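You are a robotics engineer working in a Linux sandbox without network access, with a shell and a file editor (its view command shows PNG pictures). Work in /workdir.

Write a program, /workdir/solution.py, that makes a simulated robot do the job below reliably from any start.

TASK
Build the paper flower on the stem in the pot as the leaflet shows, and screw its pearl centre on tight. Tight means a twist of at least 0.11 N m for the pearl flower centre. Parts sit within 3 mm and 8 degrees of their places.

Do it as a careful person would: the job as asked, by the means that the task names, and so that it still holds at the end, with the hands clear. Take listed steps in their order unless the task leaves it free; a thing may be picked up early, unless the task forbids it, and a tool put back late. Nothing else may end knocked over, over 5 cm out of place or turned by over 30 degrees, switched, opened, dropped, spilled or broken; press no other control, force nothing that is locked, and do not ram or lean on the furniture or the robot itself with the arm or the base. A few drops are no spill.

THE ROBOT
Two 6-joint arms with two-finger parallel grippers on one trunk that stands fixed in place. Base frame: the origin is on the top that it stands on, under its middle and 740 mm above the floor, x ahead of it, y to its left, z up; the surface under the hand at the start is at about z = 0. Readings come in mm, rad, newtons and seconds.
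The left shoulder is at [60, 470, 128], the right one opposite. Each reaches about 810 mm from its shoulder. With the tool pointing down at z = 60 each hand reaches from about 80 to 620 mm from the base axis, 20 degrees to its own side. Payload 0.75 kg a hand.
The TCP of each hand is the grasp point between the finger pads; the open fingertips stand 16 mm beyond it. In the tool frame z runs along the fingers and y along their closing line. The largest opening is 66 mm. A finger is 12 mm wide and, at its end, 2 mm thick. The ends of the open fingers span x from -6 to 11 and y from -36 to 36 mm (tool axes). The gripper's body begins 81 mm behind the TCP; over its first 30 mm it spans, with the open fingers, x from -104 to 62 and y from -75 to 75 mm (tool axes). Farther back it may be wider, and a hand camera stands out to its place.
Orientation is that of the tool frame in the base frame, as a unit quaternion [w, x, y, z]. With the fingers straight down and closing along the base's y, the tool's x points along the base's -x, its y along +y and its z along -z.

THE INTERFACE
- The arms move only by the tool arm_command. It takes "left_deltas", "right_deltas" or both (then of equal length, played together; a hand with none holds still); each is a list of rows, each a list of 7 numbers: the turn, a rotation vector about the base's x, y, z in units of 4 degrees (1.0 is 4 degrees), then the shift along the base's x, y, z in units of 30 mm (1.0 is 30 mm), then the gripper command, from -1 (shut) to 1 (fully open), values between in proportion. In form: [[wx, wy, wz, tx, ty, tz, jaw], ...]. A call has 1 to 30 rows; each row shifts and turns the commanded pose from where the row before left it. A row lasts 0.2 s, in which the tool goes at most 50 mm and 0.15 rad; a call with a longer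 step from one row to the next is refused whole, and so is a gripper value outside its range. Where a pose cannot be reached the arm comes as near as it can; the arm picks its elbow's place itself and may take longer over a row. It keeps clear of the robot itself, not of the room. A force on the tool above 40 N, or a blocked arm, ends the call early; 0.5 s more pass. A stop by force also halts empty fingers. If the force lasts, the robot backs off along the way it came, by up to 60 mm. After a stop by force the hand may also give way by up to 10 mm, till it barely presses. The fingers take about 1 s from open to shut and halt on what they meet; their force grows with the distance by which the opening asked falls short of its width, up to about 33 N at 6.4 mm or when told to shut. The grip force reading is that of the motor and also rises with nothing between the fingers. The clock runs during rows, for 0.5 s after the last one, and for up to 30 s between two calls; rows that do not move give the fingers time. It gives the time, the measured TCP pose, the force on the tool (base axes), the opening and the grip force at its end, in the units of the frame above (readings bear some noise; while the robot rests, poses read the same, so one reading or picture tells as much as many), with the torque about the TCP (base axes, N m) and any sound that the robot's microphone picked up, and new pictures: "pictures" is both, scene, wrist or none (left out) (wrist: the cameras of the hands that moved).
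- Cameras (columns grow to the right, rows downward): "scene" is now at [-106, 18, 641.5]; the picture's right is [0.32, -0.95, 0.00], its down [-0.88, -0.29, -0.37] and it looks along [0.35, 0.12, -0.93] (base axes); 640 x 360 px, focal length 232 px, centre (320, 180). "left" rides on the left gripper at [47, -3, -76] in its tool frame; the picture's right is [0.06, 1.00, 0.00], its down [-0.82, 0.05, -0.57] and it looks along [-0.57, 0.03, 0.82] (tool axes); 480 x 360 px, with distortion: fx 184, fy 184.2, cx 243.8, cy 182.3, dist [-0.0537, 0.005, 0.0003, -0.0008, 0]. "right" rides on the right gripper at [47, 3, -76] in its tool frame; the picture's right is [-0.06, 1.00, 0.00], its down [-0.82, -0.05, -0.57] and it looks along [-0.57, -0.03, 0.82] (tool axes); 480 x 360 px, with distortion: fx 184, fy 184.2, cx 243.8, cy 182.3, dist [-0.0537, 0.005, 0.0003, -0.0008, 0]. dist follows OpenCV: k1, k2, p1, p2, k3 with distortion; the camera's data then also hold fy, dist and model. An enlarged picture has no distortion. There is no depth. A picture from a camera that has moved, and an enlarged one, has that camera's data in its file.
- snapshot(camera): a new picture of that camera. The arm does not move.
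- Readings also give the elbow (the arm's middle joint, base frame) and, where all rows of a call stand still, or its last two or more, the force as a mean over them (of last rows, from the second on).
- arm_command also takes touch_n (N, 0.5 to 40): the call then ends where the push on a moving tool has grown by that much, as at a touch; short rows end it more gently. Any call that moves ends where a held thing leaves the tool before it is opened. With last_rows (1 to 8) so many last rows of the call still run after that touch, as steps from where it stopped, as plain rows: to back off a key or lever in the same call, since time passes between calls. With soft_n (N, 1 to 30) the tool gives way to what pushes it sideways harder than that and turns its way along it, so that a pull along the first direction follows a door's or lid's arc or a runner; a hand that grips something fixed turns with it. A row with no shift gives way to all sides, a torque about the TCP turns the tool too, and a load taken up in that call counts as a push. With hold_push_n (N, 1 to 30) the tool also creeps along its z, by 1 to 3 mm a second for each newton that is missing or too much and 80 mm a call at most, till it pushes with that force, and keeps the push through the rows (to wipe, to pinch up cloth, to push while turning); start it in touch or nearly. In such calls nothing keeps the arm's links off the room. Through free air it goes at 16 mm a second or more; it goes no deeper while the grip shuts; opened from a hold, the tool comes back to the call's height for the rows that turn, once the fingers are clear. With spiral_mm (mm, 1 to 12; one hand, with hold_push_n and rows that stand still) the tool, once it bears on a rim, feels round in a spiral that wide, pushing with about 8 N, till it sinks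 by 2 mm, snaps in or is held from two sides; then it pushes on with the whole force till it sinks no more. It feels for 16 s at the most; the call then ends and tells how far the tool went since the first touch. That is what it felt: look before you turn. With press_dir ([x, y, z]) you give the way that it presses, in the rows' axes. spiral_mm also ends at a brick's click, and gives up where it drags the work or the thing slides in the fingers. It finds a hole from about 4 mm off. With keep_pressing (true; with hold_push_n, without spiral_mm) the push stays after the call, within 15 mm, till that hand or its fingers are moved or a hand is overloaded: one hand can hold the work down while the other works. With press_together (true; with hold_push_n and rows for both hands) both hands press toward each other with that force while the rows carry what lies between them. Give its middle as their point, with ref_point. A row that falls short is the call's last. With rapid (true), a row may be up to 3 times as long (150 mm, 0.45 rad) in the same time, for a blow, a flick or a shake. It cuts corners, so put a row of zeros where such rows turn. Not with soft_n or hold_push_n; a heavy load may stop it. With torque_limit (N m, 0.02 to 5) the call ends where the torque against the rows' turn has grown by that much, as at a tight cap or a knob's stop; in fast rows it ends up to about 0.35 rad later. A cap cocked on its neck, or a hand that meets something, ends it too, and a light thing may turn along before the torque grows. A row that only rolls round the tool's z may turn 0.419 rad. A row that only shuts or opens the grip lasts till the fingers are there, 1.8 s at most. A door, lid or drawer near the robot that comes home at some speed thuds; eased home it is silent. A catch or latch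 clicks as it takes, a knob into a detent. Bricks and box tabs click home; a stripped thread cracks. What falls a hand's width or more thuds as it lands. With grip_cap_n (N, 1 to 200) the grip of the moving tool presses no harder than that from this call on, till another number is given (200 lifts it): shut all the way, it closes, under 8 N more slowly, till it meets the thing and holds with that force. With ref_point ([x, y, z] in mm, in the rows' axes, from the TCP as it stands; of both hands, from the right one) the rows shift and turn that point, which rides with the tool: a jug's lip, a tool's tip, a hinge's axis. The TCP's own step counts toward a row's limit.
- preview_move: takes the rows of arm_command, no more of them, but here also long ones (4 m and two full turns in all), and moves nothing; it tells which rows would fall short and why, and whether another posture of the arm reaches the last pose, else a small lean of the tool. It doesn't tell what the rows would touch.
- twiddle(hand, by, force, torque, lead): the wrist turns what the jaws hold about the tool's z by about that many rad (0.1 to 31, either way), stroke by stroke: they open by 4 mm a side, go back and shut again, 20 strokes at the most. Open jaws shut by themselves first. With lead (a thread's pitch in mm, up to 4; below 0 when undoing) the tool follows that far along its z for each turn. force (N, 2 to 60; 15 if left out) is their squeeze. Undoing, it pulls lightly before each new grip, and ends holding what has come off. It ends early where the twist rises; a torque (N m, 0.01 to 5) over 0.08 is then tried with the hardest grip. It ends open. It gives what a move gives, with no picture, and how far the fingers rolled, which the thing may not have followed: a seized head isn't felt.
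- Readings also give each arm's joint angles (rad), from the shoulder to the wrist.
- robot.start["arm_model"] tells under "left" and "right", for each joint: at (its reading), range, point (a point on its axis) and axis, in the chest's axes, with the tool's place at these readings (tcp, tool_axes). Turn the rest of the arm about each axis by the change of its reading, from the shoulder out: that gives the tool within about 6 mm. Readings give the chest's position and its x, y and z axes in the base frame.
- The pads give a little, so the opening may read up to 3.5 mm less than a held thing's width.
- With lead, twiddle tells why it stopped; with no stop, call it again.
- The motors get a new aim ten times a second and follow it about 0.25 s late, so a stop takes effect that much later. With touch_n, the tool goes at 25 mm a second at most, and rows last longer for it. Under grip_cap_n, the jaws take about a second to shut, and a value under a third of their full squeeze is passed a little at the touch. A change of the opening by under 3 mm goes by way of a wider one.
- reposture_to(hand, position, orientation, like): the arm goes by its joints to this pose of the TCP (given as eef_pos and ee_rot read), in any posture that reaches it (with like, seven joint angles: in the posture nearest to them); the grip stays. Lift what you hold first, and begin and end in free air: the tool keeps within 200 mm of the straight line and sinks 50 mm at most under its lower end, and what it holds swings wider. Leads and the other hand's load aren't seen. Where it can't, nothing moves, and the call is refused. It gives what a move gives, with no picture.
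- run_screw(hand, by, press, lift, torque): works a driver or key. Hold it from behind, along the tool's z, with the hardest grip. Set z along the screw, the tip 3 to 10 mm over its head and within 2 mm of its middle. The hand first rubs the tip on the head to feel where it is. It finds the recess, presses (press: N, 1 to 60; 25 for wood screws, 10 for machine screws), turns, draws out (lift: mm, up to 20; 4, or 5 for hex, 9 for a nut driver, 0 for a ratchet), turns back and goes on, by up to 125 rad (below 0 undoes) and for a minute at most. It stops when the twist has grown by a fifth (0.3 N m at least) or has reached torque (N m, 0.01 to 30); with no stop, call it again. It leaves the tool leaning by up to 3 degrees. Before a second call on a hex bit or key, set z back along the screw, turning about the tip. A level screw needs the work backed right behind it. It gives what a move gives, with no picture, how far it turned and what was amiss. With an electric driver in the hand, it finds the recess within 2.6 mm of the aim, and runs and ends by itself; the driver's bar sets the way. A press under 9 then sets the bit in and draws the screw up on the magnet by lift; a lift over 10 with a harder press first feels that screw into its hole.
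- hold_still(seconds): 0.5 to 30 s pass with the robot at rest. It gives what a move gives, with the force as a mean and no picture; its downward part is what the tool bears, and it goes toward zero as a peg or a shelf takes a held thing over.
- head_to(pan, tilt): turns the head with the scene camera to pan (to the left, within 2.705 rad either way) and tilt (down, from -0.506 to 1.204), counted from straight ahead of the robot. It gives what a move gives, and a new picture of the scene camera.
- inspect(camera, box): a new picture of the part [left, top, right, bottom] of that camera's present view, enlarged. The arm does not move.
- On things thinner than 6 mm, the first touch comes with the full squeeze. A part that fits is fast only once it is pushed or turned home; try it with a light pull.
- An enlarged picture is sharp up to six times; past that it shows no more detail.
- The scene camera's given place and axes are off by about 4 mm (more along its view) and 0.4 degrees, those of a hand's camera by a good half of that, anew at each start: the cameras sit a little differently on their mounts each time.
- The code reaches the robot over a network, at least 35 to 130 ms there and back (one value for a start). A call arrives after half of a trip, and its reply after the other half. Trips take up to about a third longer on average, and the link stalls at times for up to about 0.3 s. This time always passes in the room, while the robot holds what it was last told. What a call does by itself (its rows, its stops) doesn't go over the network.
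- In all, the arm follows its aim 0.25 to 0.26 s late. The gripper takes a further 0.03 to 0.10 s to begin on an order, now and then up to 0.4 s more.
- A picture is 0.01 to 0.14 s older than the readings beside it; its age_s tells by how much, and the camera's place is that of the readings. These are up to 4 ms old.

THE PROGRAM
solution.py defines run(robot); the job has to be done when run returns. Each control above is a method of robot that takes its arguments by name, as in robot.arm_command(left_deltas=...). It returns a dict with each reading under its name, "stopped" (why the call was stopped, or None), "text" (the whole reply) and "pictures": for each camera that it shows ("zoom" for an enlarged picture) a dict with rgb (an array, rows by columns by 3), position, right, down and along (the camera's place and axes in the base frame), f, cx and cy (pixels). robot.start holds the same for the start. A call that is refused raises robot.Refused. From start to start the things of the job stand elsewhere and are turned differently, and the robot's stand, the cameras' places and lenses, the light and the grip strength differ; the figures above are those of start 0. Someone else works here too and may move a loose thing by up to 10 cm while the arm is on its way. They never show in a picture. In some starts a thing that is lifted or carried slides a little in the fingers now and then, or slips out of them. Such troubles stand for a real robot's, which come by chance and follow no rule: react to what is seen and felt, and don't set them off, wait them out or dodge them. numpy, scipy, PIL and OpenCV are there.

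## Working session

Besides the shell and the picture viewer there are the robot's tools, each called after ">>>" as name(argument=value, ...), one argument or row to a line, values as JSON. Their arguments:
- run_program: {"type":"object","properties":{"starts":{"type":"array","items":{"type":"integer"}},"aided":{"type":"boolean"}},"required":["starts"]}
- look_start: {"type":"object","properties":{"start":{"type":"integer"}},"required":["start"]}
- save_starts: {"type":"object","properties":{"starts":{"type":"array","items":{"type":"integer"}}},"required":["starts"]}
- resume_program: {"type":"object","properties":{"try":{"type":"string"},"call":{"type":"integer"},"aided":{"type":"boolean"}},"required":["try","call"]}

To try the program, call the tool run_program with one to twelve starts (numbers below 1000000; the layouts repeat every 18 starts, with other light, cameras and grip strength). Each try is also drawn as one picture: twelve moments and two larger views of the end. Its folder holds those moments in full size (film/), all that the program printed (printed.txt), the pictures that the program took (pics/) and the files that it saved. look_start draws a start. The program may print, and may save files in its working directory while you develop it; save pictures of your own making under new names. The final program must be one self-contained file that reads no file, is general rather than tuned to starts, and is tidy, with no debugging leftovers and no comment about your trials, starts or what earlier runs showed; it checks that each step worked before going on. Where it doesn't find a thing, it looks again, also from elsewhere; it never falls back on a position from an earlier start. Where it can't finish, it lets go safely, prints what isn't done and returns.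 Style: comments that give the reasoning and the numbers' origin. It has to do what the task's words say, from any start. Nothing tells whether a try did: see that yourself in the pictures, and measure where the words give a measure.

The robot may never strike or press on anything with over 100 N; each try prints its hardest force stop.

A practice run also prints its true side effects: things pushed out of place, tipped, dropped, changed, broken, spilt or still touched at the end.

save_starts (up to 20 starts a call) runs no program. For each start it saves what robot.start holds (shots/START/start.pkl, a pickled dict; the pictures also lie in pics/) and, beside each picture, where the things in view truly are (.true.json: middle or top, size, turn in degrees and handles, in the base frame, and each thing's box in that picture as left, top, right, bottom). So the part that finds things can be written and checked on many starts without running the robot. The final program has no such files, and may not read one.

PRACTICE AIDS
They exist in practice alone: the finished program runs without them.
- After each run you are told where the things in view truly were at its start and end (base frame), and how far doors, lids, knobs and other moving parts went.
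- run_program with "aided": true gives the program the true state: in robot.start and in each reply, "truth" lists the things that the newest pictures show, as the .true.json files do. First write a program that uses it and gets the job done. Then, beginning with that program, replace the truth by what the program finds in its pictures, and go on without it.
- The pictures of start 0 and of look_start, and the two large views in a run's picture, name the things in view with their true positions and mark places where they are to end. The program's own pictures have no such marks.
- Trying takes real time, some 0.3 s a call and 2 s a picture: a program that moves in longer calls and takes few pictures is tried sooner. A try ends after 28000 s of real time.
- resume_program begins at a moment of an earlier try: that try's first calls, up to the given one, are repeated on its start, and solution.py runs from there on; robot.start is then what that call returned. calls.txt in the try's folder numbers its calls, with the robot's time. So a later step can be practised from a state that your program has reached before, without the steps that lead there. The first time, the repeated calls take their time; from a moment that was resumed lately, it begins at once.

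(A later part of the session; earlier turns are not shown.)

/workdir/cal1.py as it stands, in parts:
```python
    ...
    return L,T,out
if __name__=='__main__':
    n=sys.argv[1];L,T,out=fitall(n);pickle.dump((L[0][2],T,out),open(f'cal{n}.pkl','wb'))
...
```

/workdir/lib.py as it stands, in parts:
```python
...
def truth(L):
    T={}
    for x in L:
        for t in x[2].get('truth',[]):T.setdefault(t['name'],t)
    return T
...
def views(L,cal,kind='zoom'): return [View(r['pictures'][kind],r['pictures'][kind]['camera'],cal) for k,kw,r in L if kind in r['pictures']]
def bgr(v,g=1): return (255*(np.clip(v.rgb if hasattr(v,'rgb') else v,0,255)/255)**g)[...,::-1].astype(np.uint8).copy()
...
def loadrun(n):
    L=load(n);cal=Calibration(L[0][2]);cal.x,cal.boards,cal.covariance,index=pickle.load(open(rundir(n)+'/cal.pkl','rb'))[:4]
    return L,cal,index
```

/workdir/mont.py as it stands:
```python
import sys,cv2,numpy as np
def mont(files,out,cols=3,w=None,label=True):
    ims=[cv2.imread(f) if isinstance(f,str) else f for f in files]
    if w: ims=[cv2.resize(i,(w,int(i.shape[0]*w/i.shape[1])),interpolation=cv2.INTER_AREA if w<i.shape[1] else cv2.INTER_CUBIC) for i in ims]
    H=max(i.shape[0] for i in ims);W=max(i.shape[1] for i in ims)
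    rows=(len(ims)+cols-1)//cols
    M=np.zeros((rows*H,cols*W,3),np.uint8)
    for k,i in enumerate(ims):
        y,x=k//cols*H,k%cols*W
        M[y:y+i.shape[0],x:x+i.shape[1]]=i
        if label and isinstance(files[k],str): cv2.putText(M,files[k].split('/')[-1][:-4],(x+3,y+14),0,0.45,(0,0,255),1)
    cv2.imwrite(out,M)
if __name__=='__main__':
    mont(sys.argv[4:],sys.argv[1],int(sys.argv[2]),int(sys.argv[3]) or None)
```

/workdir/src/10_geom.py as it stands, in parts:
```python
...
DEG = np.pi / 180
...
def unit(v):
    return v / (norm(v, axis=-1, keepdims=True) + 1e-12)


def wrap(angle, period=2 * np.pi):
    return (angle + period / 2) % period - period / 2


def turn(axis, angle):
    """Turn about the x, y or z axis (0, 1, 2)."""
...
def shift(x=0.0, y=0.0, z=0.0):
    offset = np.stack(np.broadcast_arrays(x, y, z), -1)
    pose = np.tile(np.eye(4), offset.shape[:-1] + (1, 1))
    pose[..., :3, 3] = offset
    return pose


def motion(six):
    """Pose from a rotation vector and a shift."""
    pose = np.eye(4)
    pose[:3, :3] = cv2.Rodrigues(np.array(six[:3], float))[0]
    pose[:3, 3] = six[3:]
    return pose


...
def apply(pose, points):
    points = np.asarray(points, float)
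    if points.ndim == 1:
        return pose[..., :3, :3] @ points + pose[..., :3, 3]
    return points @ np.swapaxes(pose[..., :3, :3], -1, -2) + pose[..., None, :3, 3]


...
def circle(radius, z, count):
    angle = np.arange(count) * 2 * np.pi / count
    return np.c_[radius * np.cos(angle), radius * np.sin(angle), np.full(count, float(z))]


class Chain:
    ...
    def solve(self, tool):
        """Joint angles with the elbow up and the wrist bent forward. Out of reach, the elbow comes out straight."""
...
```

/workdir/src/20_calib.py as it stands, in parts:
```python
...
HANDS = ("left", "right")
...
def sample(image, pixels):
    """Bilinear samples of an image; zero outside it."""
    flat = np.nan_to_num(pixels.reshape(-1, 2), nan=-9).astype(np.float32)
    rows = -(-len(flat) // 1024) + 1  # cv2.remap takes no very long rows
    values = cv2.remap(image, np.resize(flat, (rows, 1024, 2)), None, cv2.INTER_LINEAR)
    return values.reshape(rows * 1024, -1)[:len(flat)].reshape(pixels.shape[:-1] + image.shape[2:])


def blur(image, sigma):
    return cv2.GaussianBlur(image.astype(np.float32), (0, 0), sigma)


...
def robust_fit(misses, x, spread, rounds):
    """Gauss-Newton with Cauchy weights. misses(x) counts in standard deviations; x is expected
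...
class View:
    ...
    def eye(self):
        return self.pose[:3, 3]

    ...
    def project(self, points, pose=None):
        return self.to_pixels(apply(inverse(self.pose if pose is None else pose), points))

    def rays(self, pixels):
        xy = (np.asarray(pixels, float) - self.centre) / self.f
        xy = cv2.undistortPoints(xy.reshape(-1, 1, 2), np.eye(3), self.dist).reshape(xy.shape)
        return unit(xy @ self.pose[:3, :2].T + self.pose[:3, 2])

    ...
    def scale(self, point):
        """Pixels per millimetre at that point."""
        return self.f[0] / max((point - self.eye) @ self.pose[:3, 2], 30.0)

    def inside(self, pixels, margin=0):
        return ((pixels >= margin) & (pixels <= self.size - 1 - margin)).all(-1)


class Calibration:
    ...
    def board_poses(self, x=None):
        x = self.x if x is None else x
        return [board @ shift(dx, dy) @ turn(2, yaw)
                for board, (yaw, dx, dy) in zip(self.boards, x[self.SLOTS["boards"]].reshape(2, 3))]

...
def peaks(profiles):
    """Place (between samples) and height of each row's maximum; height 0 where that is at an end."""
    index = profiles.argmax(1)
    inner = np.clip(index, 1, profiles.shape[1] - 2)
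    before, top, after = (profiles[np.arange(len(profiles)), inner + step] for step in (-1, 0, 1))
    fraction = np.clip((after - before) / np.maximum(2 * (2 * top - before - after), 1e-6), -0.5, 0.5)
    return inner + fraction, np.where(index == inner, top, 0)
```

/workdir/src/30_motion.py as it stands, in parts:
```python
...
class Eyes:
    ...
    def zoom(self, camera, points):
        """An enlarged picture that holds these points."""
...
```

```bash
cd /workdir && cat dev/rec.py dev/t4.py lib.py; ls dev runs
```

```text
import pickle as _pk, threading as _th, time as _tm, os as _os, sys as _sys, faulthandler as _fh
class Rec:
    """development only: logs every call; kills the try when it hangs"""
    def __init__(s,robot,limit=900):
        s._r=robot; s.start=robot.start; s.Refused=robot.Refused; s.f=open('log.pkl','wb'); s.n=0; s.t0=_tm.time(); s.limit=limit
        s._log('start',{},robot.start)
    def _log(s,name,kw,r):
        _fh.dump_traceback_later(150,exit=True,file=_sys.__stderr__)
        if _tm.time()-s.t0>s.limit: print('WATCHDOG',flush=True); _os._exit(3)
        d={k:v for k,v in r.items() if k!='pictures'}; d['wall']=_tm.time()-s.t0
        d['pictures']={c:{a:b for a,b in p.items() if a!='rgb'} for c,p in r.get('pictures',{}).items()}
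        _pk.dump((name,kw,d),s.f); s.f.flush(); s.last=r
    def __getattr__(s,name):
        fn=getattr(s._r,name)
        def w(**kw):
            r=fn(**kw); s.n+=1; s._log(name,kw,r); return r
        return w
def run(robot):
    robot=Rec(robot,600)
    cal=Calibration(robot.start);room=Room();arms={h:Arm(robot,h,cal,room) for h in HANDS};eyes=Eyes(robot,cal,room)
    T={t['name']:t for t in robot.start['truth']}
    c=T['weighted flower pot']['centre'];room.things['pot']=np.array([[*c[:2],60,0,85],[*c[:2],5,0,198]])
    for a in arms.values(): a.park()
    v=eyes.turn_head(0,1.05);T.update({t['name']:t for t in robot.last['truth']})
    c=T['flower leaflet'];room.leaflet=shift(*c['centre'][:2])@turn(2,(c['yaw']+90)*DEG)@shift(-98)@LEAFLET_STAND
    names=[n for n in T if any(k in n for k in('pair','sleeve','calyx','ring','pearl'))]
    for n in names: room.things[n]=np.array([[*T[n]['centre'][:2],T[n]['size'][0]/2,0,T[n]['foot_top_z'][1]]])
    cal.find_boards(v);cal.add(v);index=[]
    eyes.zoom('scene',apply(room.leaflet,[[0,210,0],[0,-210,297]]));index.append(('leaflet','scene'))
    for n in names: eyes.zoom_on('scene',np.array(T[n]['centre']),max(T[n]['size'])/2+5);index.append((n,'scene'))
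    eyes.zoom_on('scene',np.array(T['weighted flower pot']['centre']),115);index.append(('pot','scene'))
    rng=np.random.default_rng(0)
    def look(h,c,dist,lo,hi):
        a=arms[h];N=150
        cam=shift(*c)@turn(2,rng.uniform(-np.pi,np.pi,N))@turn(1,rng.uniform(lo,hi,N)*DEG)@turn(2,rng.uniform(-np.pi,np.pi,N))@shift(z=dist)@turn(1,np.pi)@shift(-47,0,76)
        q=a.joints_for(cam);q=q[a.clearance(q)>25]
        if not len(q):return False
        q=q[:6][norm(q[:6]-a.q,axis=1).argmin()]
        try:a.travel(q)
        except Setback as e: print(e);return False
        return True
    for h in HANDS:
        for k in range(9):
            b=cal.board_poses()[int(h=='right')][:3,3]
            if look(h,b*[1,rng.uniform(0,1),1],rng.uniform(300,400),5,35): cal.add(eyes.snapshot(h))
        for n in names:
            c=np.array(T[n]['centre'])
            if (c[1]>0)!=(h=='left'):continue
            for lo,hi in((0,10),(25,45),(35,55)):
                R=max(T[n]['size'])/2+5
                if look(h,c,max(150,R*2.8),lo,hi):
                    cal.add(eyes.snapshot(h));eyes.zoom_on(h,c,R);index.append((n,h))
                    if R>30: eyes.zoom_on(h,np.r_[c[:2],12],20);index.append((n+' hub',h))
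        c=np.r_[T['weighted flower pot']['centre'][:2],198]
        for lo,hi in((10,30),(40,60),(70,90)):
            if look(h,c,150,lo,hi): cal.add(eyes.snapshot(h));eyes.zoom_on(h,c-UP*8,20);index.append(('tip',h))
        arms[h].park()
    _pk.dump((cal.x,cal.boards,cal.covariance,index),open('cal.pkl','wb'))
import pickle,glob,sys,json,time,os
for _f in sorted(glob.glob('/workdir/src/*.py')): exec(compile(open(_f).read(),_f,'exec'))
from mont import mont
np.set_printoptions(precision=2,suppress=True,linewidth=170)
def rundir(n):
    a=str(n).split('.');return glob.glob(f'/workdir/runs/{int(a[0]):03d}_start'+(a[1] if len(a)>1 else '*'))[0]
class Pic(dict):
    def __missing__(s,k):
        if k=='rgb': return cv2.imread(s['file'])[...,::-1].copy()
        raise KeyError(k)
def load(n):
    d=rundir(n);f=open(d+'/log.pkl','rb');L=[]
    while True:
        try:L.append(pickle.load(f))
        except Exception:break
    for c in('scene','left','right','zoom'):
        fs=sorted(glob.glob(d+f'/pics/*_{c}.png'),key=lambda x:int(os.path.basename(x).split('_')[0]));rs=[(kw,r) for _,kw,r in L if c in r['pictures']]
        if len(fs)!=len(rs): fs=fs[-len(rs):] if len(fs)>len(rs) else [None]*(len(rs)-len(fs))+fs
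        for f,(kw,r) in zip(fs,rs): r['pictures'][c]=Pic(r['pictures'][c],file=f,camera=kw['camera'] if c=='zoom' else c)
    return L
def truth(L):
    T={}
    for x in L:
        for t in x[2].get('truth',[]):T.setdefault(t['name'],t)
    return T
def calib(n,step=1,force=False):
    L=load(n);cal=Calibration(L[0][2]);fn=f'/workdir/dev/cal_{n}.pkl'
    if os.path.exists(fn) and not force: cal.x,cal.boards,cal.covariance=pickle.load(open(fn,'rb'));return cal
    v=View([r for k,_,r in L if k=='head_to'][0]['pictures']['scene'],'scene',cal);cal.find_boards(v);cal.add(v)
    for h in HANDS:
        for r in [r for k,kw,r in L[1:] if h in r['pictures']][::step]: cal.add(View(r['pictures'][h],h,cal))
    pickle.dump((cal.x,cal.boards,cal.covariance),open(fn,'wb'));return cal
def views(L,cal,kind='zoom'): return [View(r['pictures'][kind],r['pictures'][kind]['camera'],cal) for k,kw,r in L if kind in r['pictures']]
def bgr(v,g=1): return (255*(np.clip(v.rgb if hasattr(v,'rgb') else v,0,255)/255)**g)[...,::-1].astype(np.uint8).copy()
def dots(im,px,col=(0,0,255),r=1,k=1):
    for p in np.reshape(px,(-1,2)): cv2.circle(im,tuple(int(x) for x in np.round(((p+.5)*k-.5)*16)),int(r*16),col,-1,cv2.LINE_AA,4)
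    return im
def filepic(f): return Pic(json.load(open(f[:-4]+'.json')),file=f)
def loadrun(n):
    L=load(n);cal=Calibration(L[0][2]);cal.x,cal.boards,cal.covariance,index=pickle.load(open(rundir(n)+'/cal.pkl','rb'))[:4]
    return L,cal,index
dev:
base0.py
cal_6.pkl
kin0.py
rec.py
t1.py
t2.py
t3.py
t4.py

runs:
002_start1
003_start1
004_start1
005_start1
006_start1
007_start1
008_start2
008_start3
008_start4
009_start2
009_start3
009_start4
010_start1
010_start14
010_start2
```

```bash
cd /workdir && cat > /tmp/a.py <<'E'
from lib import *
L,cal,index=loadrun('10.2')
V=views(L,cal)
for i,(x,v) in enumerate(zip(index,V)): print(i,x,end='; ')
T=truth(L)
print()
for k,t in T.items(): print(k,{a:b for a,b in t.items() if a not in('name','box')})
mont([bgr(v) for v,x in zip(V,index) if x[1]!='scene'],'/tmp/m.png',8,240)
E
export PYTHONPATH=/workdir; python /tmp/a.py
```

```text
Traceback (most recent call last):
  File "/tmp/a.py", line 1, in <module>
    from lib import *
  File "/workdir/lib.py", line 2, in <module>
    for _f in sorted(glob.glob('/workdir/src/*.py')): exec(compile(open(_f).read(),_f,'exec'))
                                                      ~~~~^^^^^^^^^^^^^^^^^^^^^^^^^^^^^^^^^^^^
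  File "/workdir/src/10_geom.py", line 3, in <module>
    import cv2
ModuleNotFoundError: No module named 'cv2'
```

View /tmp/m.png

```text
The path /tmp/m.png does not exist. Please provide a valid path.
```

View /workdir/start0/pics/000_scene.png

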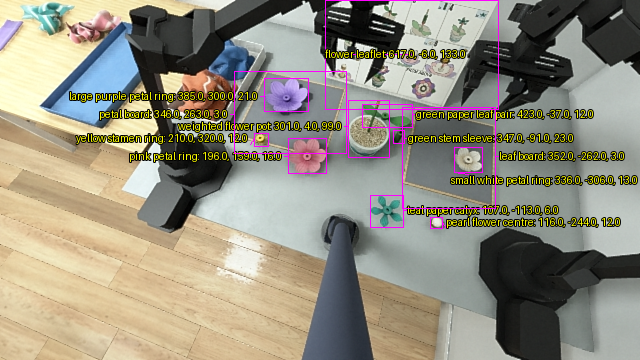

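```bash
cd /workdir && echo $PYTHONPATH; cat > py <<'E'
#!/bin/bash
export OMP_NUM_THREADS=1 OPENBLAS_NUM_THREADS=1 PYTHONPATH=$PYTHONPATH:/workdir
cd /workdir; exec python "$@"
E
chmod +x py; ./py /tmp/a.py
```

```text
0 ('leaflet', 'scene'); 1 ('green paper leaf pair', 'scene'); 2 ('green stem sleeve', 'scene'); 3 ('teal paper calyx', 'scene'); 4 ('large purple petal ring', 'scene'); 5 ('pink petal ring', 'scene'); 6 ('small white petal ring', 'scene'); 7 ('yellow stamen ring', 'scene'); 8 ('pearl flower centre', 'scene'); 9 ('pot', 'scene'); 10 ('green stem sleeve', 'left'); 11 ('green stem sleeve', 'left'); 12 ('green stem sleeve', 'left'); 13 ('large purple petal ring', 'left'); 14 ('large purple petal ring hub', 'left'); 15 ('large purple petal ring', 'left'); 16 ('large purple petal ring hub', 'left'); 17 ('large purple petal ring', 'left'); 18 ('large purple petal ring hub', 'left'); 19 ('pink petal ring', 'left'); 20 ('pink petal ring hub', 'left'); 21 ('pink petal ring', 'left'); 22 ('pink petal ring hub', 'left'); 23 ('pink petal ring', 'left'); 24 ('pink petal ring hub', 'left'); 25 ('yellow stamen ring', 'left'); 26 ('yellow stamen ring', 'left'); 27 ('yellow stamen ring', 'left'); 28 ('pearl flower centre', 'left'); 29 ('pearl flower centre', 'left'); 30 ('pearl flower centre', 'left'); 31 ('tip', 'left'); 32 ('tip', 'left'); 33 ('tip', 'left'); 34 ('green paper leaf pair', 'right'); 35 ('green paper leaf pair hub', 'right'); 36 ('green paper leaf pair', 'right'); 37 ('green paper leaf pair hub', 'right'); 38 ('green paper leaf pair', 'right'); 39 ('green paper leaf pair hub', 'right'); 40 ('teal paper calyx', 'right'); 41 ('teal paper calyx hub', 'right'); 42 ('teal paper calyx', 'right'); 43 ('teal paper calyx hub', 'right'); 44 ('teal paper calyx', 'right');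 45 ('teal paper calyx hub', 'right'); 46 ('small white petal ring', 'right'); 47 ('small white petal ring hub', 'right'); 48 ('small white petal ring', 'right'); 49 ('small white petal ring hub', 'right'); 50 ('small white petal ring', 'right'); 51 ('small white petal ring hub', 'right'); 52 ('tip', 'right'); 53 ('tip', 'right'); 54 ('tip', 'right'); 
weighted flower pot {'centre': [399.0, 8.0, 99.0], 'size': [120.0, 120.0, 198.0], 'yaw': 118.0, 'tilt': 0, 'foot_top_z': [0.0, 198.0]}
green paper leaf pair {'centre': [454.0, -237.0, 18.0], 'size': [167.0, 44.0, 24.0], 'yaw': 77.0, 'tilt': 0, 'foot_top_z': [6.0, 30.0]}
green stem sleeve {'centre': [227.0, 21.0, 23.0], 'size': [20.0, 20.0, 45.0], 'yaw': -33.0, 'tilt': 0, 'foot_top_z': [0.0, 45.0]}
teal paper calyx {'centre': [105.0, -141.0, 6.0], 'size': [89.0, 94.0, 12.0], 'yaw': 180.0, 'tilt': 0, 'foot_top_z': [0.0, 12.0]}
large purple petal ring {'centre': [471.0, 305.0, 21.0], 'size': [145.0, 132.0, 30.0], 'yaw': -97.0, 'tilt': 0, 'foot_top_z': [6.0, 36.0]}
pink petal ring {'centre': [272.0, 341.0, 18.0], 'size': [115.0, 104.0, 23.0], 'yaw': -93.0, 'tilt': 0, 'foot_top_z': [6.0, 29.0]}
small white petal ring {'centre': [280.0, -341.0, 13.0], 'size': [80.0, 80.0, 15.0], 'yaw': -137.0, 'tilt': 0, 'foot_top_z': [6.0, 21.0]}
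yellow stamen ring {'centre': [348.0, 207.0, 12.0], 'size': [44.0, 42.0, 12.0], 'yaw': -1.0, 'tilt': 0, 'foot_top_z': [6.0, 18.0]}
pearl flower centre {'centre': [169.0, 5.0, 12.0], 'size': [28.0, 28.0, 25.0], 'yaw': -75.0, 'tilt': 0, 'foot_top_z': [0.0, 25.0]}
petal board {'centre': [348.0, 263.0, 3.0], 'size': [300.0, 290.0, 6.0], 'yaw': -89.0, 'tilt': 0, 'foot_top_z': [0.0, 6.0]}
leaf board {'centre': [343.0, -235.0, 3.0], 'size': [260.0, 290.0, 6.0], 'yaw': -90.0, 'tilt': 0, 'foot_top_z': [0.0, 6.0]}
flower leaflet {'centre': [623.0, -74.0, 133.0], 'size': [420.0, 193.0, 265.0], 'yaw': -93.0, 'tilt': 0, 'foot_top_z': [0.0, 265.0]}
orange t-shirt {'centre': [297.0, 537.0, 40.0], 'corners': [[220.0, 490.0, 14.0], [357.0, 460.0, 8.0], [375.0, 590.0, 19.0], [224.0, 617.0, 22.0]], 'top_z': 121.0, 'own_corners': [[378.0, 556.0, 11.0], [298.0, 570.0, 6.0], [224.0, 604.0, 6.0], [329.0, 459.0, 11.0]], 'lies_open': 0.19, 'neck': [217.0, 499.0, 16.0]}
t-shirt tray {'centre': [383.0, 543.0, 23.0], 'size': [190.0, 360.0, 45.0], 'yaw': -90.0, 'tilt': 0, 'foot_top_z': [0.0, 45.0]}
blue t-shirt {'centre': [467.0, 549.0, 34.0], 'corners': [[387.0, 532.0, 37.0], [489.0, 459.0, 9.0], [555.0, 597.0, 7.0], [407.0, 611.0, 11.0]], 'top_z': 104.0, 'own_corners': [[514.0, 572.0, 6.0], [501.0, 512.0, 5.0], [480.0, 470.0, 5.0], [436.0, 579.0, 5.0]], 'lies_open': 0.19, 'neck': [480.0, 493.0, 33.0]}
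```

View /tmp/m.png

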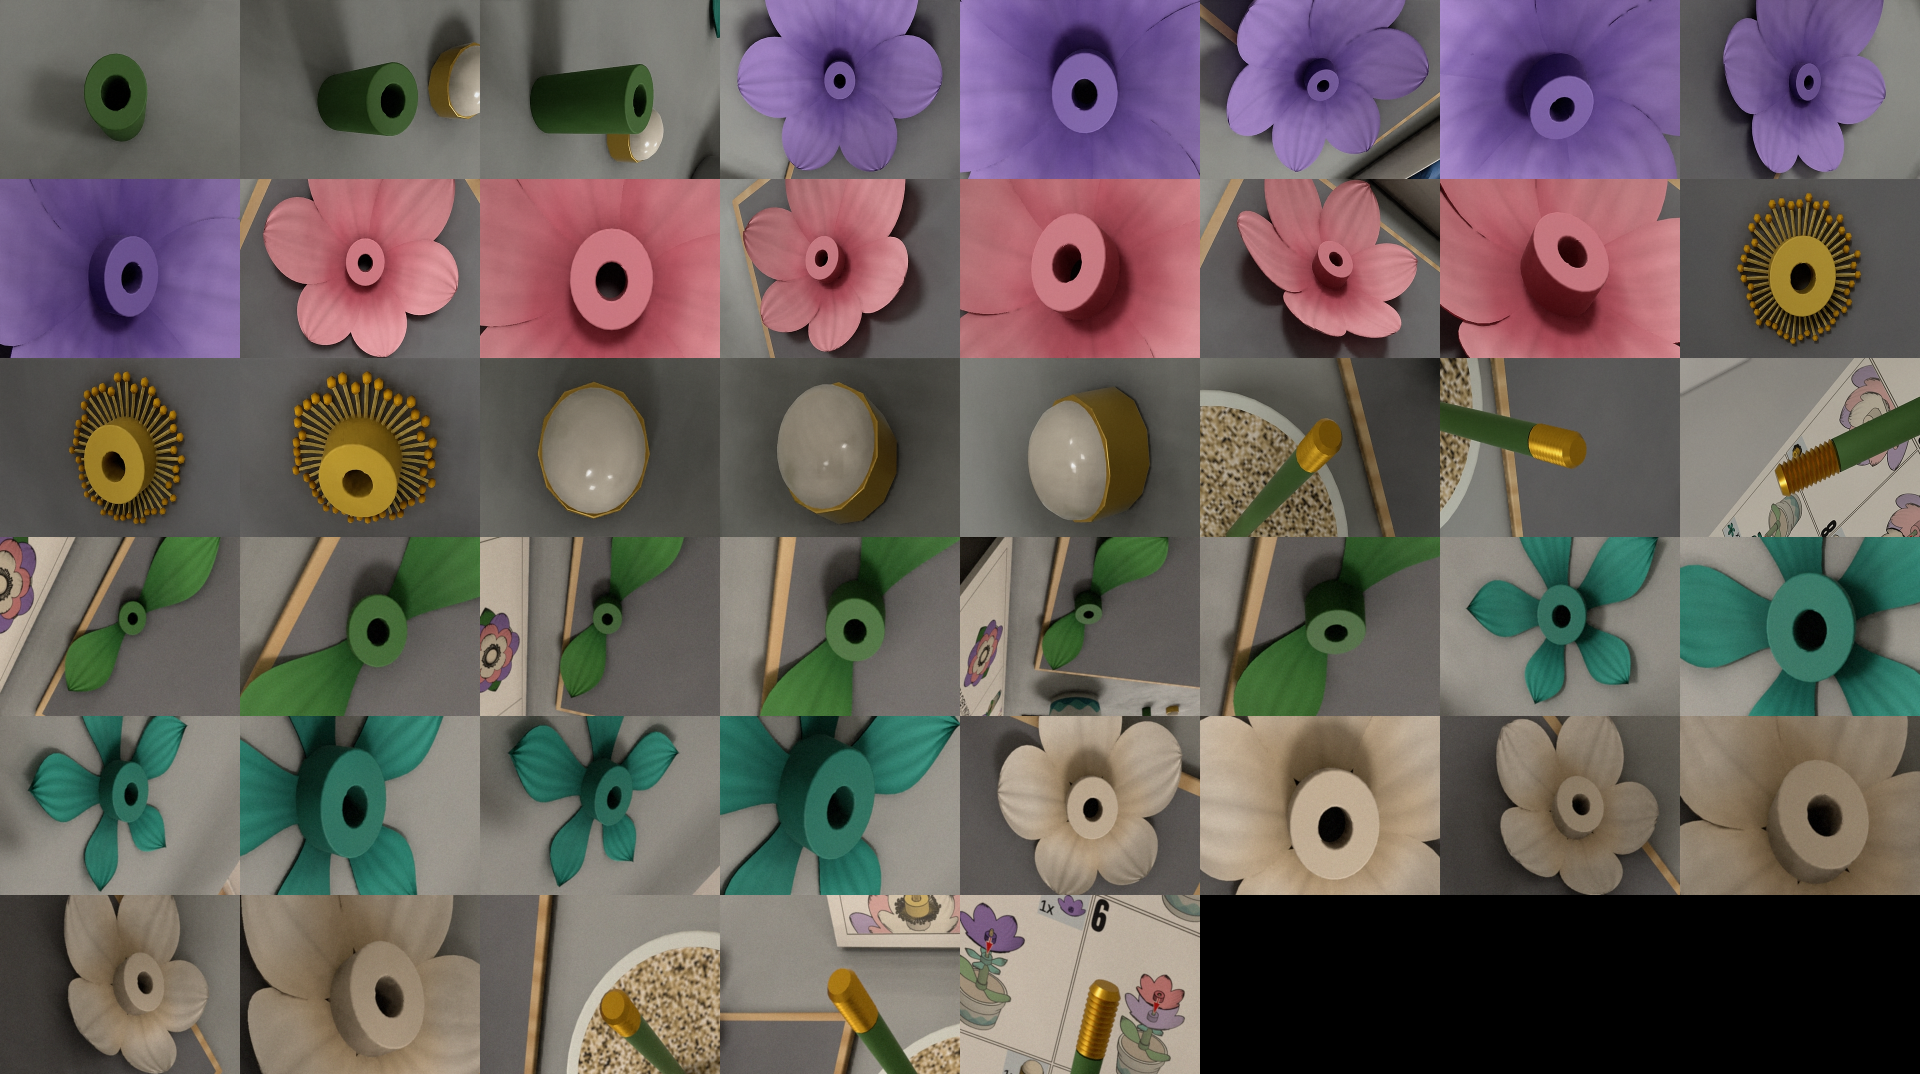

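```bash
cd /workdir && ./py -c "
from lib import *
mont([f'runs/005_start1/pics/{i:03d}_zoom.png' for i in range(3,11)]+[sorted(glob.glob('runs/010_start14/pics/*zoom.png'))[0]],'/tmp/m.png',3,640)"
```

```text
(no output)
```

View /tmp/m.png

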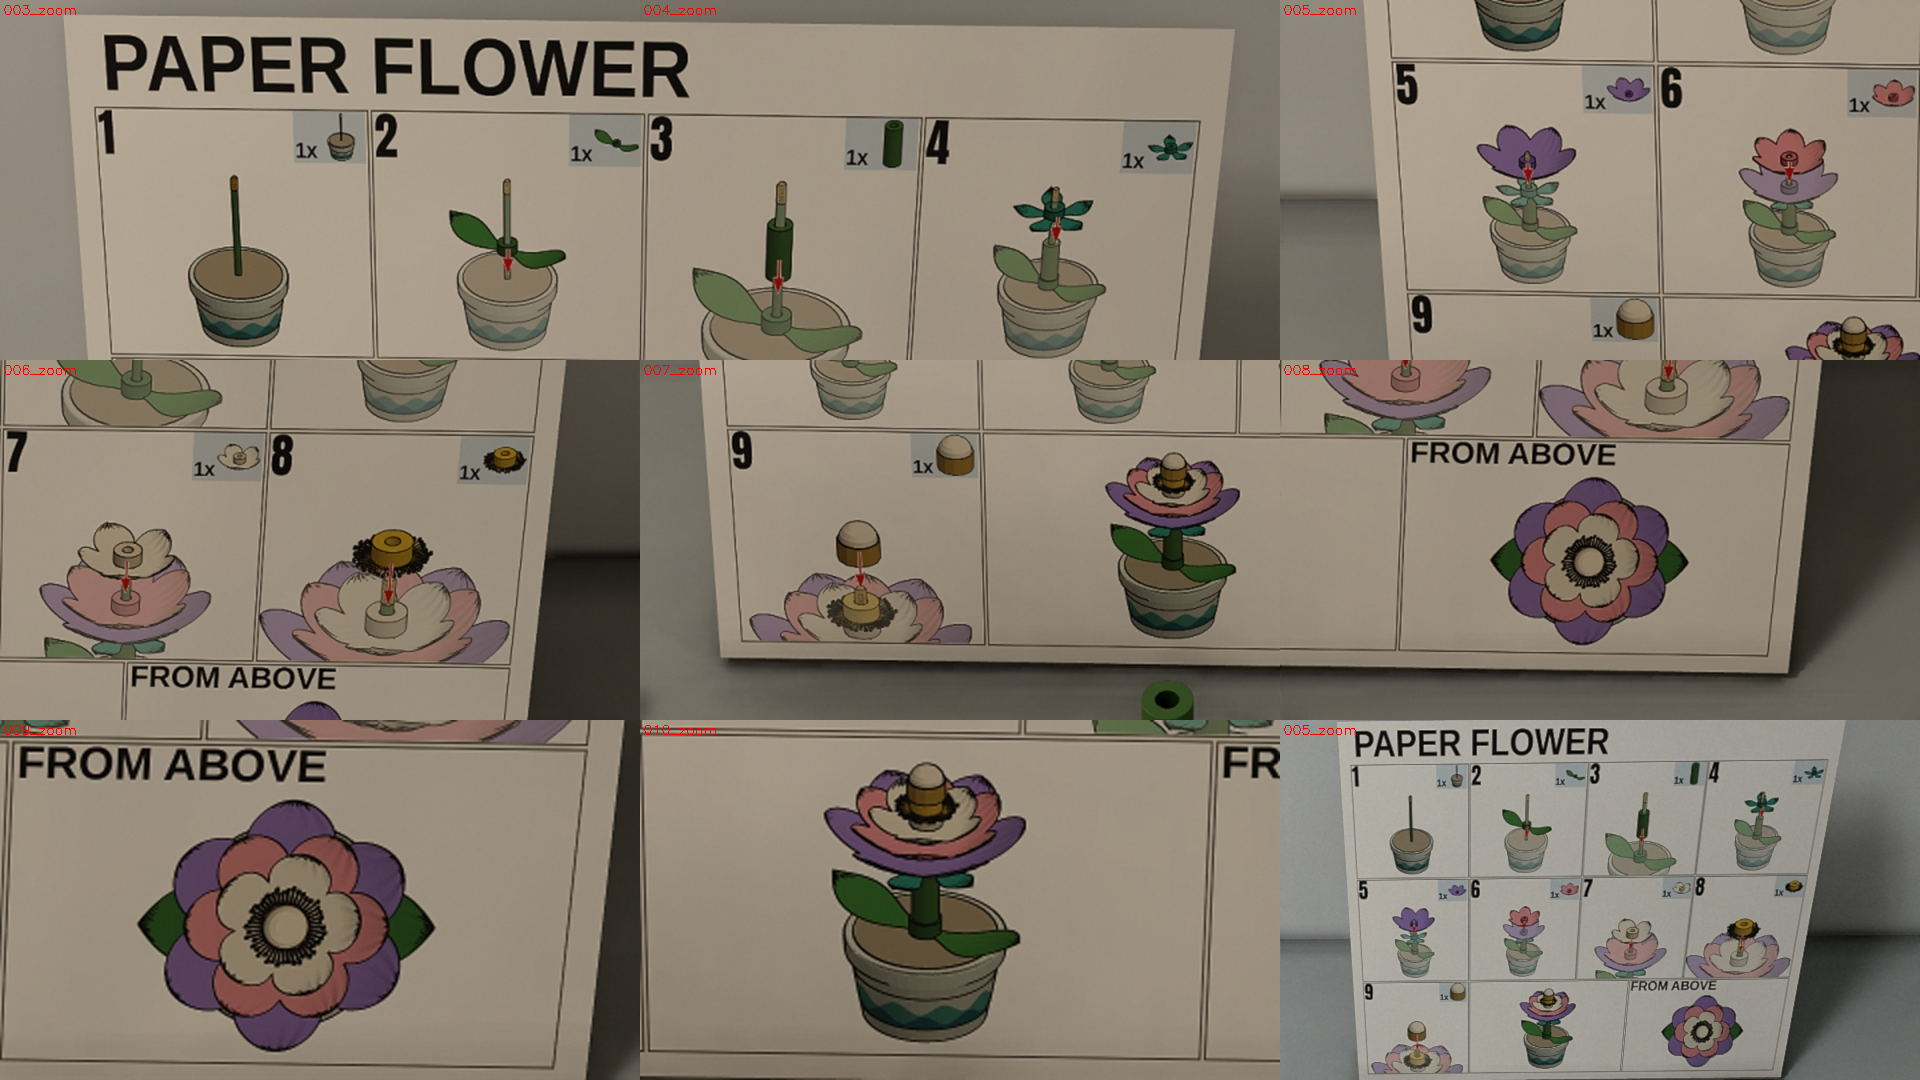

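```bash
cd /workdir && cat > /tmp/a.py <<'E'
from lib import *
for n in ('10.1','10.2','10.14'):
  L,cal,index=loadrun(n)
  g=np.stack(np.meshgrid(np.linspace(-120,120,25),np.linspace(-110,110,25),[0]),-1).reshape(-1,3)
  for cam in ('scene','left','right'):
    out=[]
    for v in views(L,cal,cam):
      o=[]
      for B in cal.board_poses():
        px=v.project(apply(B,g));c=sample(v.rgb,px[v.inside(px,3)]);c=c[c.max(1)>0.5*np.percentile(v.rgb,70)]
        if len(c)>100: m=np.median(c,0);o+=[m[1],np.median(c[:,0]/c[:,1]),np.median(c[:,2]/c[:,1])]
        else: o+=[np.nan]*3
      out.append(o)
    out=np.array(out);print(n,cam,np.nanmean(out,0).round(3),np.nanstd(out,0).round(3)*[1,100,100,1,100,100])
L,cal,index=loadrun('10.14')
V=views(L,cal)
ims=[bgr(views(L,cal,'scene')[-1])]+[bgr(v) for v in V[1:10]]+[bgr(views(L,cal,h)[12]) for h in HANDS]
mont(ims,'/tmp/m.png',4,480)
E
./py /tmp/a.py
```

```text
10.1 scene [108.25   1.05   0.95  99.64   1.05   0.94] [13.2   0.5   0.4   0.52  0.    0.  ]
10.1 left [121.17   1.07   0.94 104.7    1.06   0.92] [9.78 0.4  0.5  5.5  0.3  1.9 ]
10.1 right [121.02   1.03   0.97 117.78   1.01   0.98] [17.92  1.4   3.    6.56  0.2   0.2 ]
10.2 scene [96.21  1.01  1.   93.21  1.    0.98] [8.78 0.4  0.3  0.74 0.1  0.1 ]
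10.2 left [111.7    1.02   1.   108.75   1.02   0.95] [ 8.93  0.6   0.6  23.36  2.2   6.7 ]
10.2 right [106.97   1.06   0.96 107.39   1.05   0.96] [12.21  1.4   2.5   6.97  0.4   0.4 ]
10.14 scene [109.1    0.98   1.03 102.83   0.97   1.02] [1.37 0.   0.4  1.03 0.   0.1 ]
10.14 left [113.53   0.95   1.05 107.61   0.95   1.01] [10.85  0.3   0.8  21.7   2.6   5.8 ]
10.14 right [115.81   0.98   1.01 115.67   0.98   1.01] [8.87 0.2  0.1  8.75 0.2  0.2 ]
```

View /tmp/m.png

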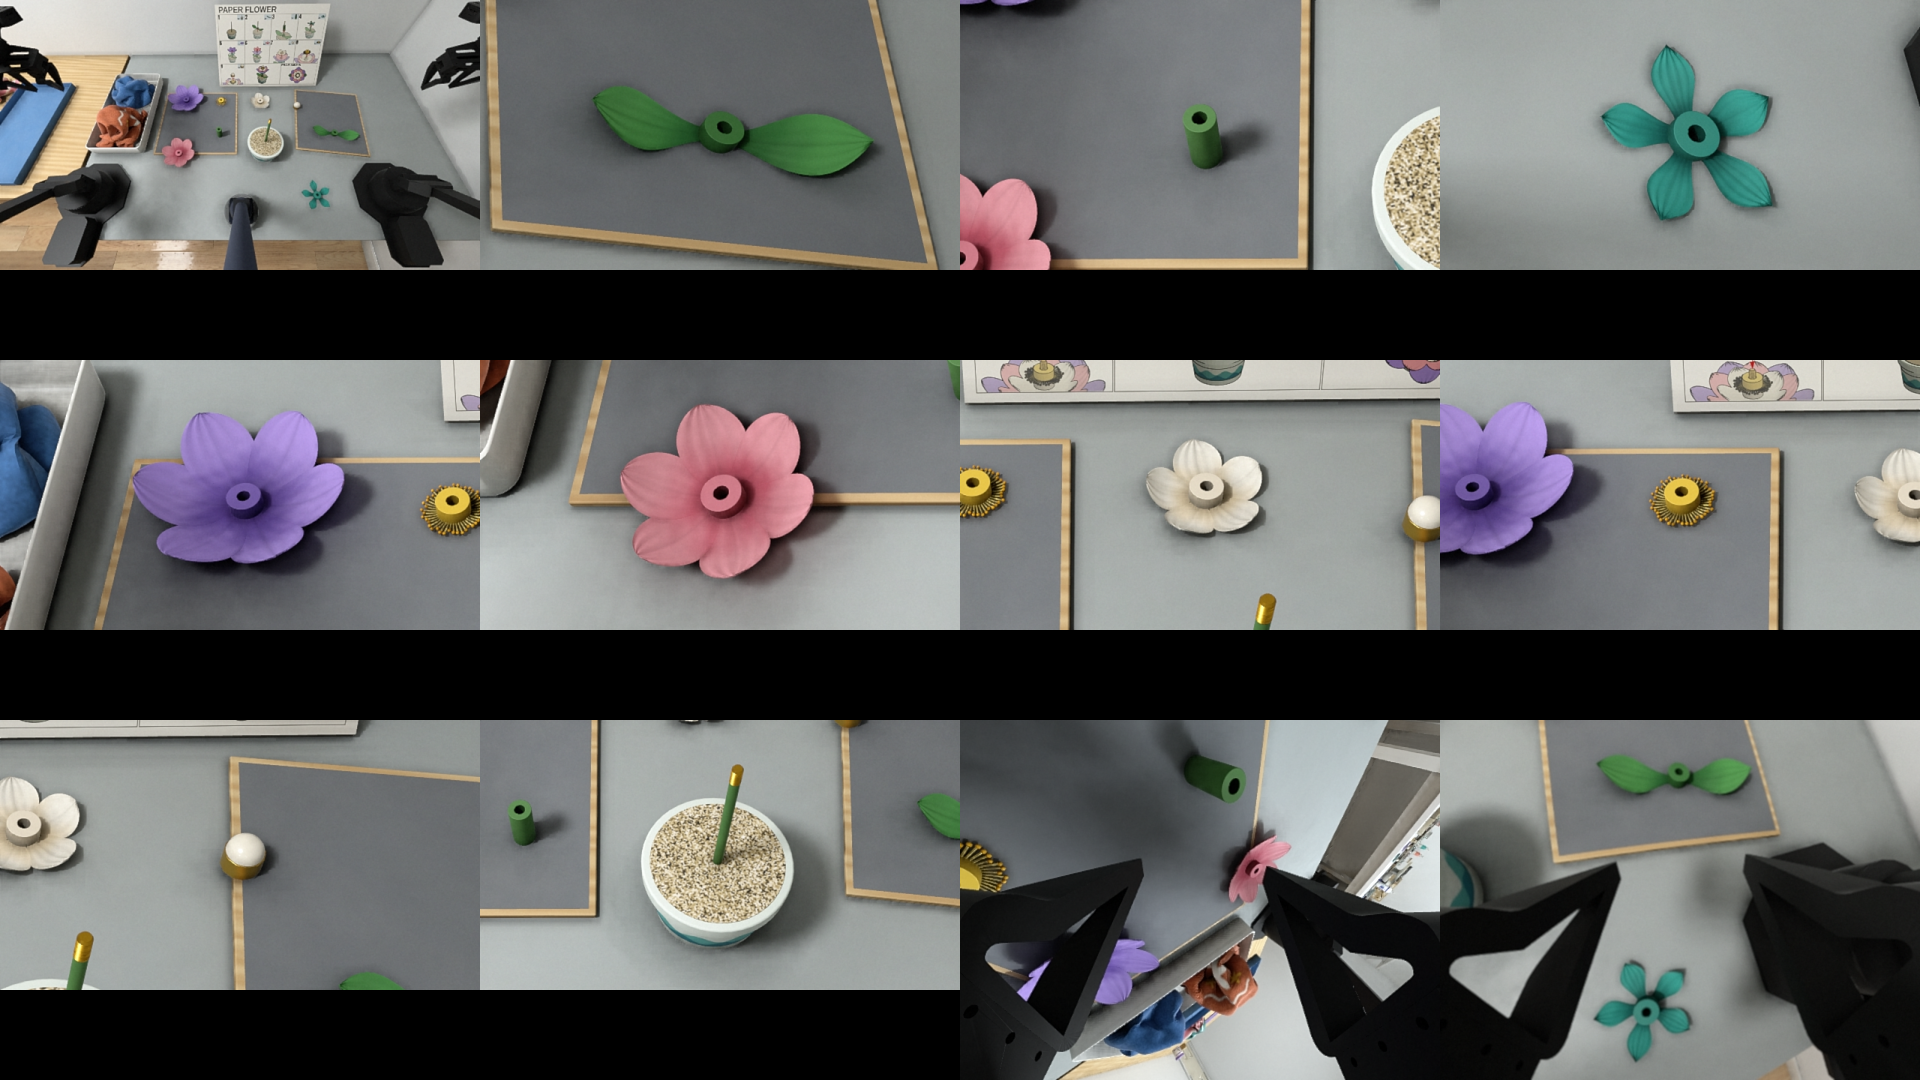

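```bash
cd /workdir && cat > dev/meas.py <<'E'
from lib import *
def edges(view,image,px,ahead,reach):
    normals=unit(ahead-px)[:,::-1]*[-1,1]
    steps=np.arange(-reach-1,reach+2.0)
    prof=sample(image,px[:,None]+normals[:,None]*steps[:,None])
    off,h=peaks(prof[:,:-2]-prof[:,2:])
    return px+normals*(off-reach)[:,None],normals,h*view.inside(px,reach+2)
if __name__=='__main__':
  ims=[]
  for n in ('10.1','10.2','10.14'):
    L,cal,index=loadrun(n);V=views(L,cal);T=truth(L)
    for name in [k for k in T if any(x in k for x in('pair','sleeve','calyx','ring'))]:
        vs=[v for v,x in zip(V,index) if x[0]==name+' hub'] or [v for v,x in zip(V,index) if x[0]==name and x[1]!='scene']
        H=45 if 'sleeve' in name else 12
        c=np.r_[T[name]['centre'][:2],T[name]['foot_top_z'][0]+H]
        # hole seeds
        A=np.zeros((3,3));b=np.zeros(3);logs=[]
        for v in vs:
            g=np.log(blur(v.rgb.mean(2),1)+20);logs.append(g);s=v.scale(c)
            d=blur(g,s*2)-blur(g,s*5);yy,xx=np.indices(d.shape);p=v.project(c);d[np.hypot(xx-p[0],yy-p[1])>s*14]=9
            p=cv2.minMaxLoc(d)[2];r=v.rays(np.array([p],float))[0];P=np.eye(3)-np.outer(r,r);A+=P;b+=P@v.eye
        A[2,2]+=1;b[2]+=c[2]
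        c=np.linalg.solve(A,b);x=np.zeros(8+2*len(vs));R0=10 if 'sleeve' in name else 11
        def pts(x,k,i,a=0):
            return apply(shift(*c)@motion(x[:6])@turn(2,a),circle([4.6,R0][k]+x[6+k],0,48))
        for reach in (2.5,1.5,.8,.5):
            S=[]
            for i,(v,g) in enumerate(zip(vs,logs)):
                for k in (0,1):
                    t,nn,h=edges(v,g,v.project(pts(x,k,i))+x[8+2*i:10+2*i],v.project(pts(x,k,i,.01*(2*k-1)))+x[8+2*i:10+2*i],int(reach*v.scale(c))+1)
                    S.append((i,k,h>0.03,t,nn))
            def miss(x): return np.concatenate([((vs[i].project(pts(x,k,i))+x[8+2*i:10+2*i]-t)*nn).sum(1)[s]/.5 for i,k,s,t,nn in S])
            x,_=robust_fit(miss,x,np.r_[.1,.1,.01,3,3,3,1,1,[2.]*2*len(vs)],5)
        print(n,name[:18].ljust(18),len(vs),'r',round(4.6+x[6],2),'R',round(R0+x[7],2),'top',(c+x[3:6]-np.r_[T[name]['centre'][:2],T[name]['foot_top_z'][0]]),'tilt',x[:2]/DEG,T[name]['tilt'],'res',np.median(abs(miss(x))).round(2),'px',abs(x[8:]).max().round(1))
E
./py dev/meas.py
```

```text
10.1 green paper leaf p 3 r 4.5 R 11.95 top [-1.01 -0.63 11.94] tilt [ 0.01 -0.93] 0 res 0.49 px 1.1
10.1 green stem sleeve  3 r 4.56 R 9.96 top [ 0.49 -0.02 44.73] tilt [-0.66 -0.48] 0 res 0.77 px 1.9
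10.1 teal paper calyx   3 r 4.54 R 11.97 top [-1.3  -4.69 11.45] tilt [-0.4  -0.61] 0 res 0.81 px 2.9
10.1 large purple petal 3 r 4.51 R 11.99 top [ 1.72  0.97 11.37] tilt [0.37 0.14] 0 res 0.5 px 1.8
10.1 pink petal ring    3 r 4.5 R 11.96 top [ 0.18  1.39 11.46] tilt [0.07 0.29] 0 res 0.67 px 1.3
10.1 small white petal  3 r 4.55 R 11.99 top [-1.03 -2.39 10.03] tilt [ 0.08 -0.05] 0 res 1.0 px 3.6
10.1 yellow stamen ring 3 r 4.51 R 12.02 top [-0.05 -1.19 12.15] tilt [-0.13  0.01] 0 res 0.5 px 0.9
10.2 green paper leaf p 3 r 4.51 R 11.89 top [-3.19 -4.71 11.76] tilt [-0.14 -0.03] 0 res 0.39 px 4.0
10.2 green stem sleeve  3 r 4.61 R 9.83 top [-1.99 -1.71 43.67] tilt [0.05 0.79] 0 res 0.76 px 2.2
10.2 teal paper calyx   3 r 4.57 R 11.94 top [ 2.03 -2.35 11.44] tilt [0.36 0.11] 0 res 0.83 px 2.6
10.2 large purple petal 3 r 4.59 R 11.99 top [ 0.14 -3.01 10.62] tilt [0.07 0.27] 0 res 0.41 px 3.1
10.2 pink petal ring    3 r 4.58 R 11.93 top [-0.75 -0.89 11.34] tilt [0.29 0.13] 0 res 0.57 px 5.5
10.2 small white petal  3 r 4.49 R 11.9 top [-1.91 -0.73 12.36] tilt [ 0.5  -0.05] 0 res 0.61 px 3.0
10.2 yellow stamen ring 3 r 4.57 R 12.02 top [-0.96 -1.44 11.49] tilt [0.45 0.18] 0 res 0.36 px 1.9
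10.14 green paper leaf p 3 r 4.48 R 11.94 top [-2.74 -1.41 12.01] tilt [-0.16 -0.72] 0 res 0.44 px 2.3
10.14 green stem sleeve  3 r 4.54 R 9.75 top [-2.73  0.54 45.83] tilt [0.35 0.89] 0 res 0.6 px 4.9
10.14 teal paper calyx   3 r 4.53 R 11.88 top [-3.7  -6.47 12.52] tilt [ 0.11 -0.28] 0 res 0.73 px 5.8
10.14 large purple petal 3 r 4.55 R 11.94 top [-3.33  0.97 11.85] tilt [0.12 0.07] 0 res 0.46 px 1.8
10.14 pink petal ring    3 r 4.56 R 12.01 top [-3.68  0.1  11.31] tilt [ 0.25 -0.07] 0 res 0.66 px 1.3
10.14 small white petal  3 r 4.6 R 11.98 top [-1.71 -1.36 10.54] tilt [ 0.05 -0.08] 0 res 0.69 px 6.6
10.14 yellow stamen ring 3 r 4.57 R 12.04 top [-2.72  0.97 11.6 ] tilt [-0.03 -0.15] 0 res 0.49 px 1.6
```

```bash
cd /workdir && cat > /tmp/a.py <<'E'
from lib import *
def chroma(rgb):
    r,g,b=np.moveaxis(rgb,-1,0);return ((2*r-g-b)/2+1j*(g-b)*.866)/((r+g+b)/3+12)
ims=[]
for n in ('10.1','10.2','10.14'):
  L,cal,index=loadrun(n);V=views(L,cal);T=truth(L)
  g=np.stack(np.meshgrid(np.linspace(-120,120,25),np.linspace(-110,110,25),[0]),-1).reshape(-1,3)
  bal={}
  for cam in ('scene','left','right'):
    o=[]
    for v in views(L,cal,cam):
        px=v.project(np.concatenate([apply(B,g) for B in cal.board_poses()]));c=sample(blur(v.rgb,1),px[v.inside(px,3)]);c=c[c.max(1)>0.5*np.percentile(v.rgb,70)]
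        o.append(c/c.mean(1,keepdims=True))
    bal[cam]=np.median(np.concatenate(o),0)
  for name in [k for k in T if any(x in k for x in('pair','sleeve','calyx','ring','pearl'))]+['tip']:
    for kind in (0,1):
      C=np.concatenate([chroma(blur(v.rgb,1)/bal[v.camera])[90:270,v.size[0]//2-90:v.size[0]//2+90].ravel() for v,x in zip(V,index) if x[0]==name and (x[1]=='scene')==(kind==0)] or [[1]])
      C=C[abs(C)>(0.06 if 'white' in name else 0.25)];m=np.angle(np.median(C.real)+1j*np.median(C.imag))
      print(n if not kind else '',name[:14].ljust(14) if not kind else '',np.round((m+np.percentile(wrap(np.angle(C)-m),[10,50,90]))/DEG),np.percentile(abs(C),[10,50,90]),end=' | ' if not kind else '\n')
  for v in (views(L,cal,'scene')[1],V[6],V[8],V[9]):
    r=blur(v.rgb,.7)/bal['scene'];m=r.mean(2,keepdims=True);ims.append(bgr(128+(r-m)/(m+12)*700))
mont(ims,'/tmp/m.png',4,480)
E
./py /tmp/a.py
```

```text
10.1 green paper le [107. 113. 115.] [0.39 0.62 0.7 ] |   [ 38. 114. 117.] [0.38 0.62 0.7 ]
10.1 green stem sle [ 99. 101. 102.] [0.39 0.55 0.61] |   [ 95.  98. 101.] [0.5  0.58 0.63]
10.1 teal paper cal [164. 170. 171.] [0.43 0.69 0.75] |   [164. 169. 171.] [0.56 0.65 0.77]
10.1 large purple p [-99. -97. -96.] [0.34 0.38 0.53] |   [-100.  -98.  -97.] [0.37 0.45 0.57]
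10.1 pink petal rin [-6. -4. -3.] [0.39 0.5  0.71] |   [-7. -5. -4.] [0.41 0.56 0.81]
10.1 small white pe [38. 41. 43.] [0.08 0.13 0.24] |   [36. 38. 41.] [0.12 0.19 0.3 ]
10.1 yellow stamen  [38. 44. 47.] [0.48 0.8  1.06] |   [40. 45. 47.] [0.49 0.83 1.01]
10.1 pearl flower c [40. 43. 44.] [0.29 0.47 0.61] |   [41. 43. 45.] [0.42 0.8  0.87]
10.1 tip            [0. 0. 0.] [1. 1. 1.] |   [31. 42. 98.] [0.32 0.58 1.21]
10.2 green paper le [ 38. 114. 118.] [0.36 0.62 0.7 ] |   [ 37. 112. 117.] [0.35 0.61 0.7 ]
10.2 green stem sle [102. 104. 105.] [0.4  0.49 0.57] |   [101. 102. 105.] [0.44 0.52 0.61]
10.2 teal paper cal [167. 170. 171.] [0.59 0.69 0.76] |   [165. 170. 172.] [0.55 0.68 0.75]
10.2 large purple p [-100.  -97.  -95.] [0.33 0.39 0.54] |   [-100.  -99.  -97.] [0.37 0.45 0.57]
10.2 pink petal rin [-7. -5. -4.] [0.37 0.44 0.65] |   [-7. -6. -5.] [0.42 0.52 0.72]
10.2 small white pe [37. 40. 44.] [0.09 0.14 0.25] |   [36. 38. 41.] [0.14 0.2  0.31]
10.2 yellow stamen  [36. 42. 46.] [0.55 0.82 0.99] |   [39. 45. 47.] [0.49 0.82 0.99]
10.2 pearl flower c [41. 43. 46.] [0.3  0.51 0.67] |   [41. 43. 45.] [0.57 0.83 0.89]
10.2 tip            [0. 0. 0.] [1. 1. 1.] |   [35. 42. 93.] [0.37 1.07 1.21]
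10.14 green paper le [113. 118. 121.] [0.53 0.63 0.7 ] |   [113. 116. 121.] [0.48 0.6  0.67]
10.14 green stem sle [104. 105. 108.] [0.39 0.49 0.57] |   [103. 105. 107.] [0.41 0.52 0.59]
10.14 teal paper cal [168. 171. 172.] [0.59 0.68 0.75] |   [167. 171. 172.] [0.55 0.68 0.77]
10.14 large purple p [-99. -95. -93.] [0.31 0.37 0.53] |   [-100.  -98.  -94.] [0.33 0.43 0.55]
10.14 pink petal rin [-6. -5. -3.] [0.4  0.48 0.67] |   [-7. -6. -4.] [0.37 0.54 0.76]
10.14 small white pe [36. 37. 43.] [0.09 0.13 0.23] |   [36. 37. 38.] [0.13 0.19 0.3 ]
10.14 yellow stamen  [36. 42. 46.] [0.32 0.68 0.93] |   [41. 44. 46.] [0.57 0.81 1.04]
10.14 pearl flower c [35. 37. 43.] [0.31 0.41 0.83] |   [36. 41. 43.] [0.39 0.71 0.85]
10.14 tip            [0. 0. 0.] [1. 1. 1.] |   [32. 41. 99.] [0.3  0.58 1.2 ]
```

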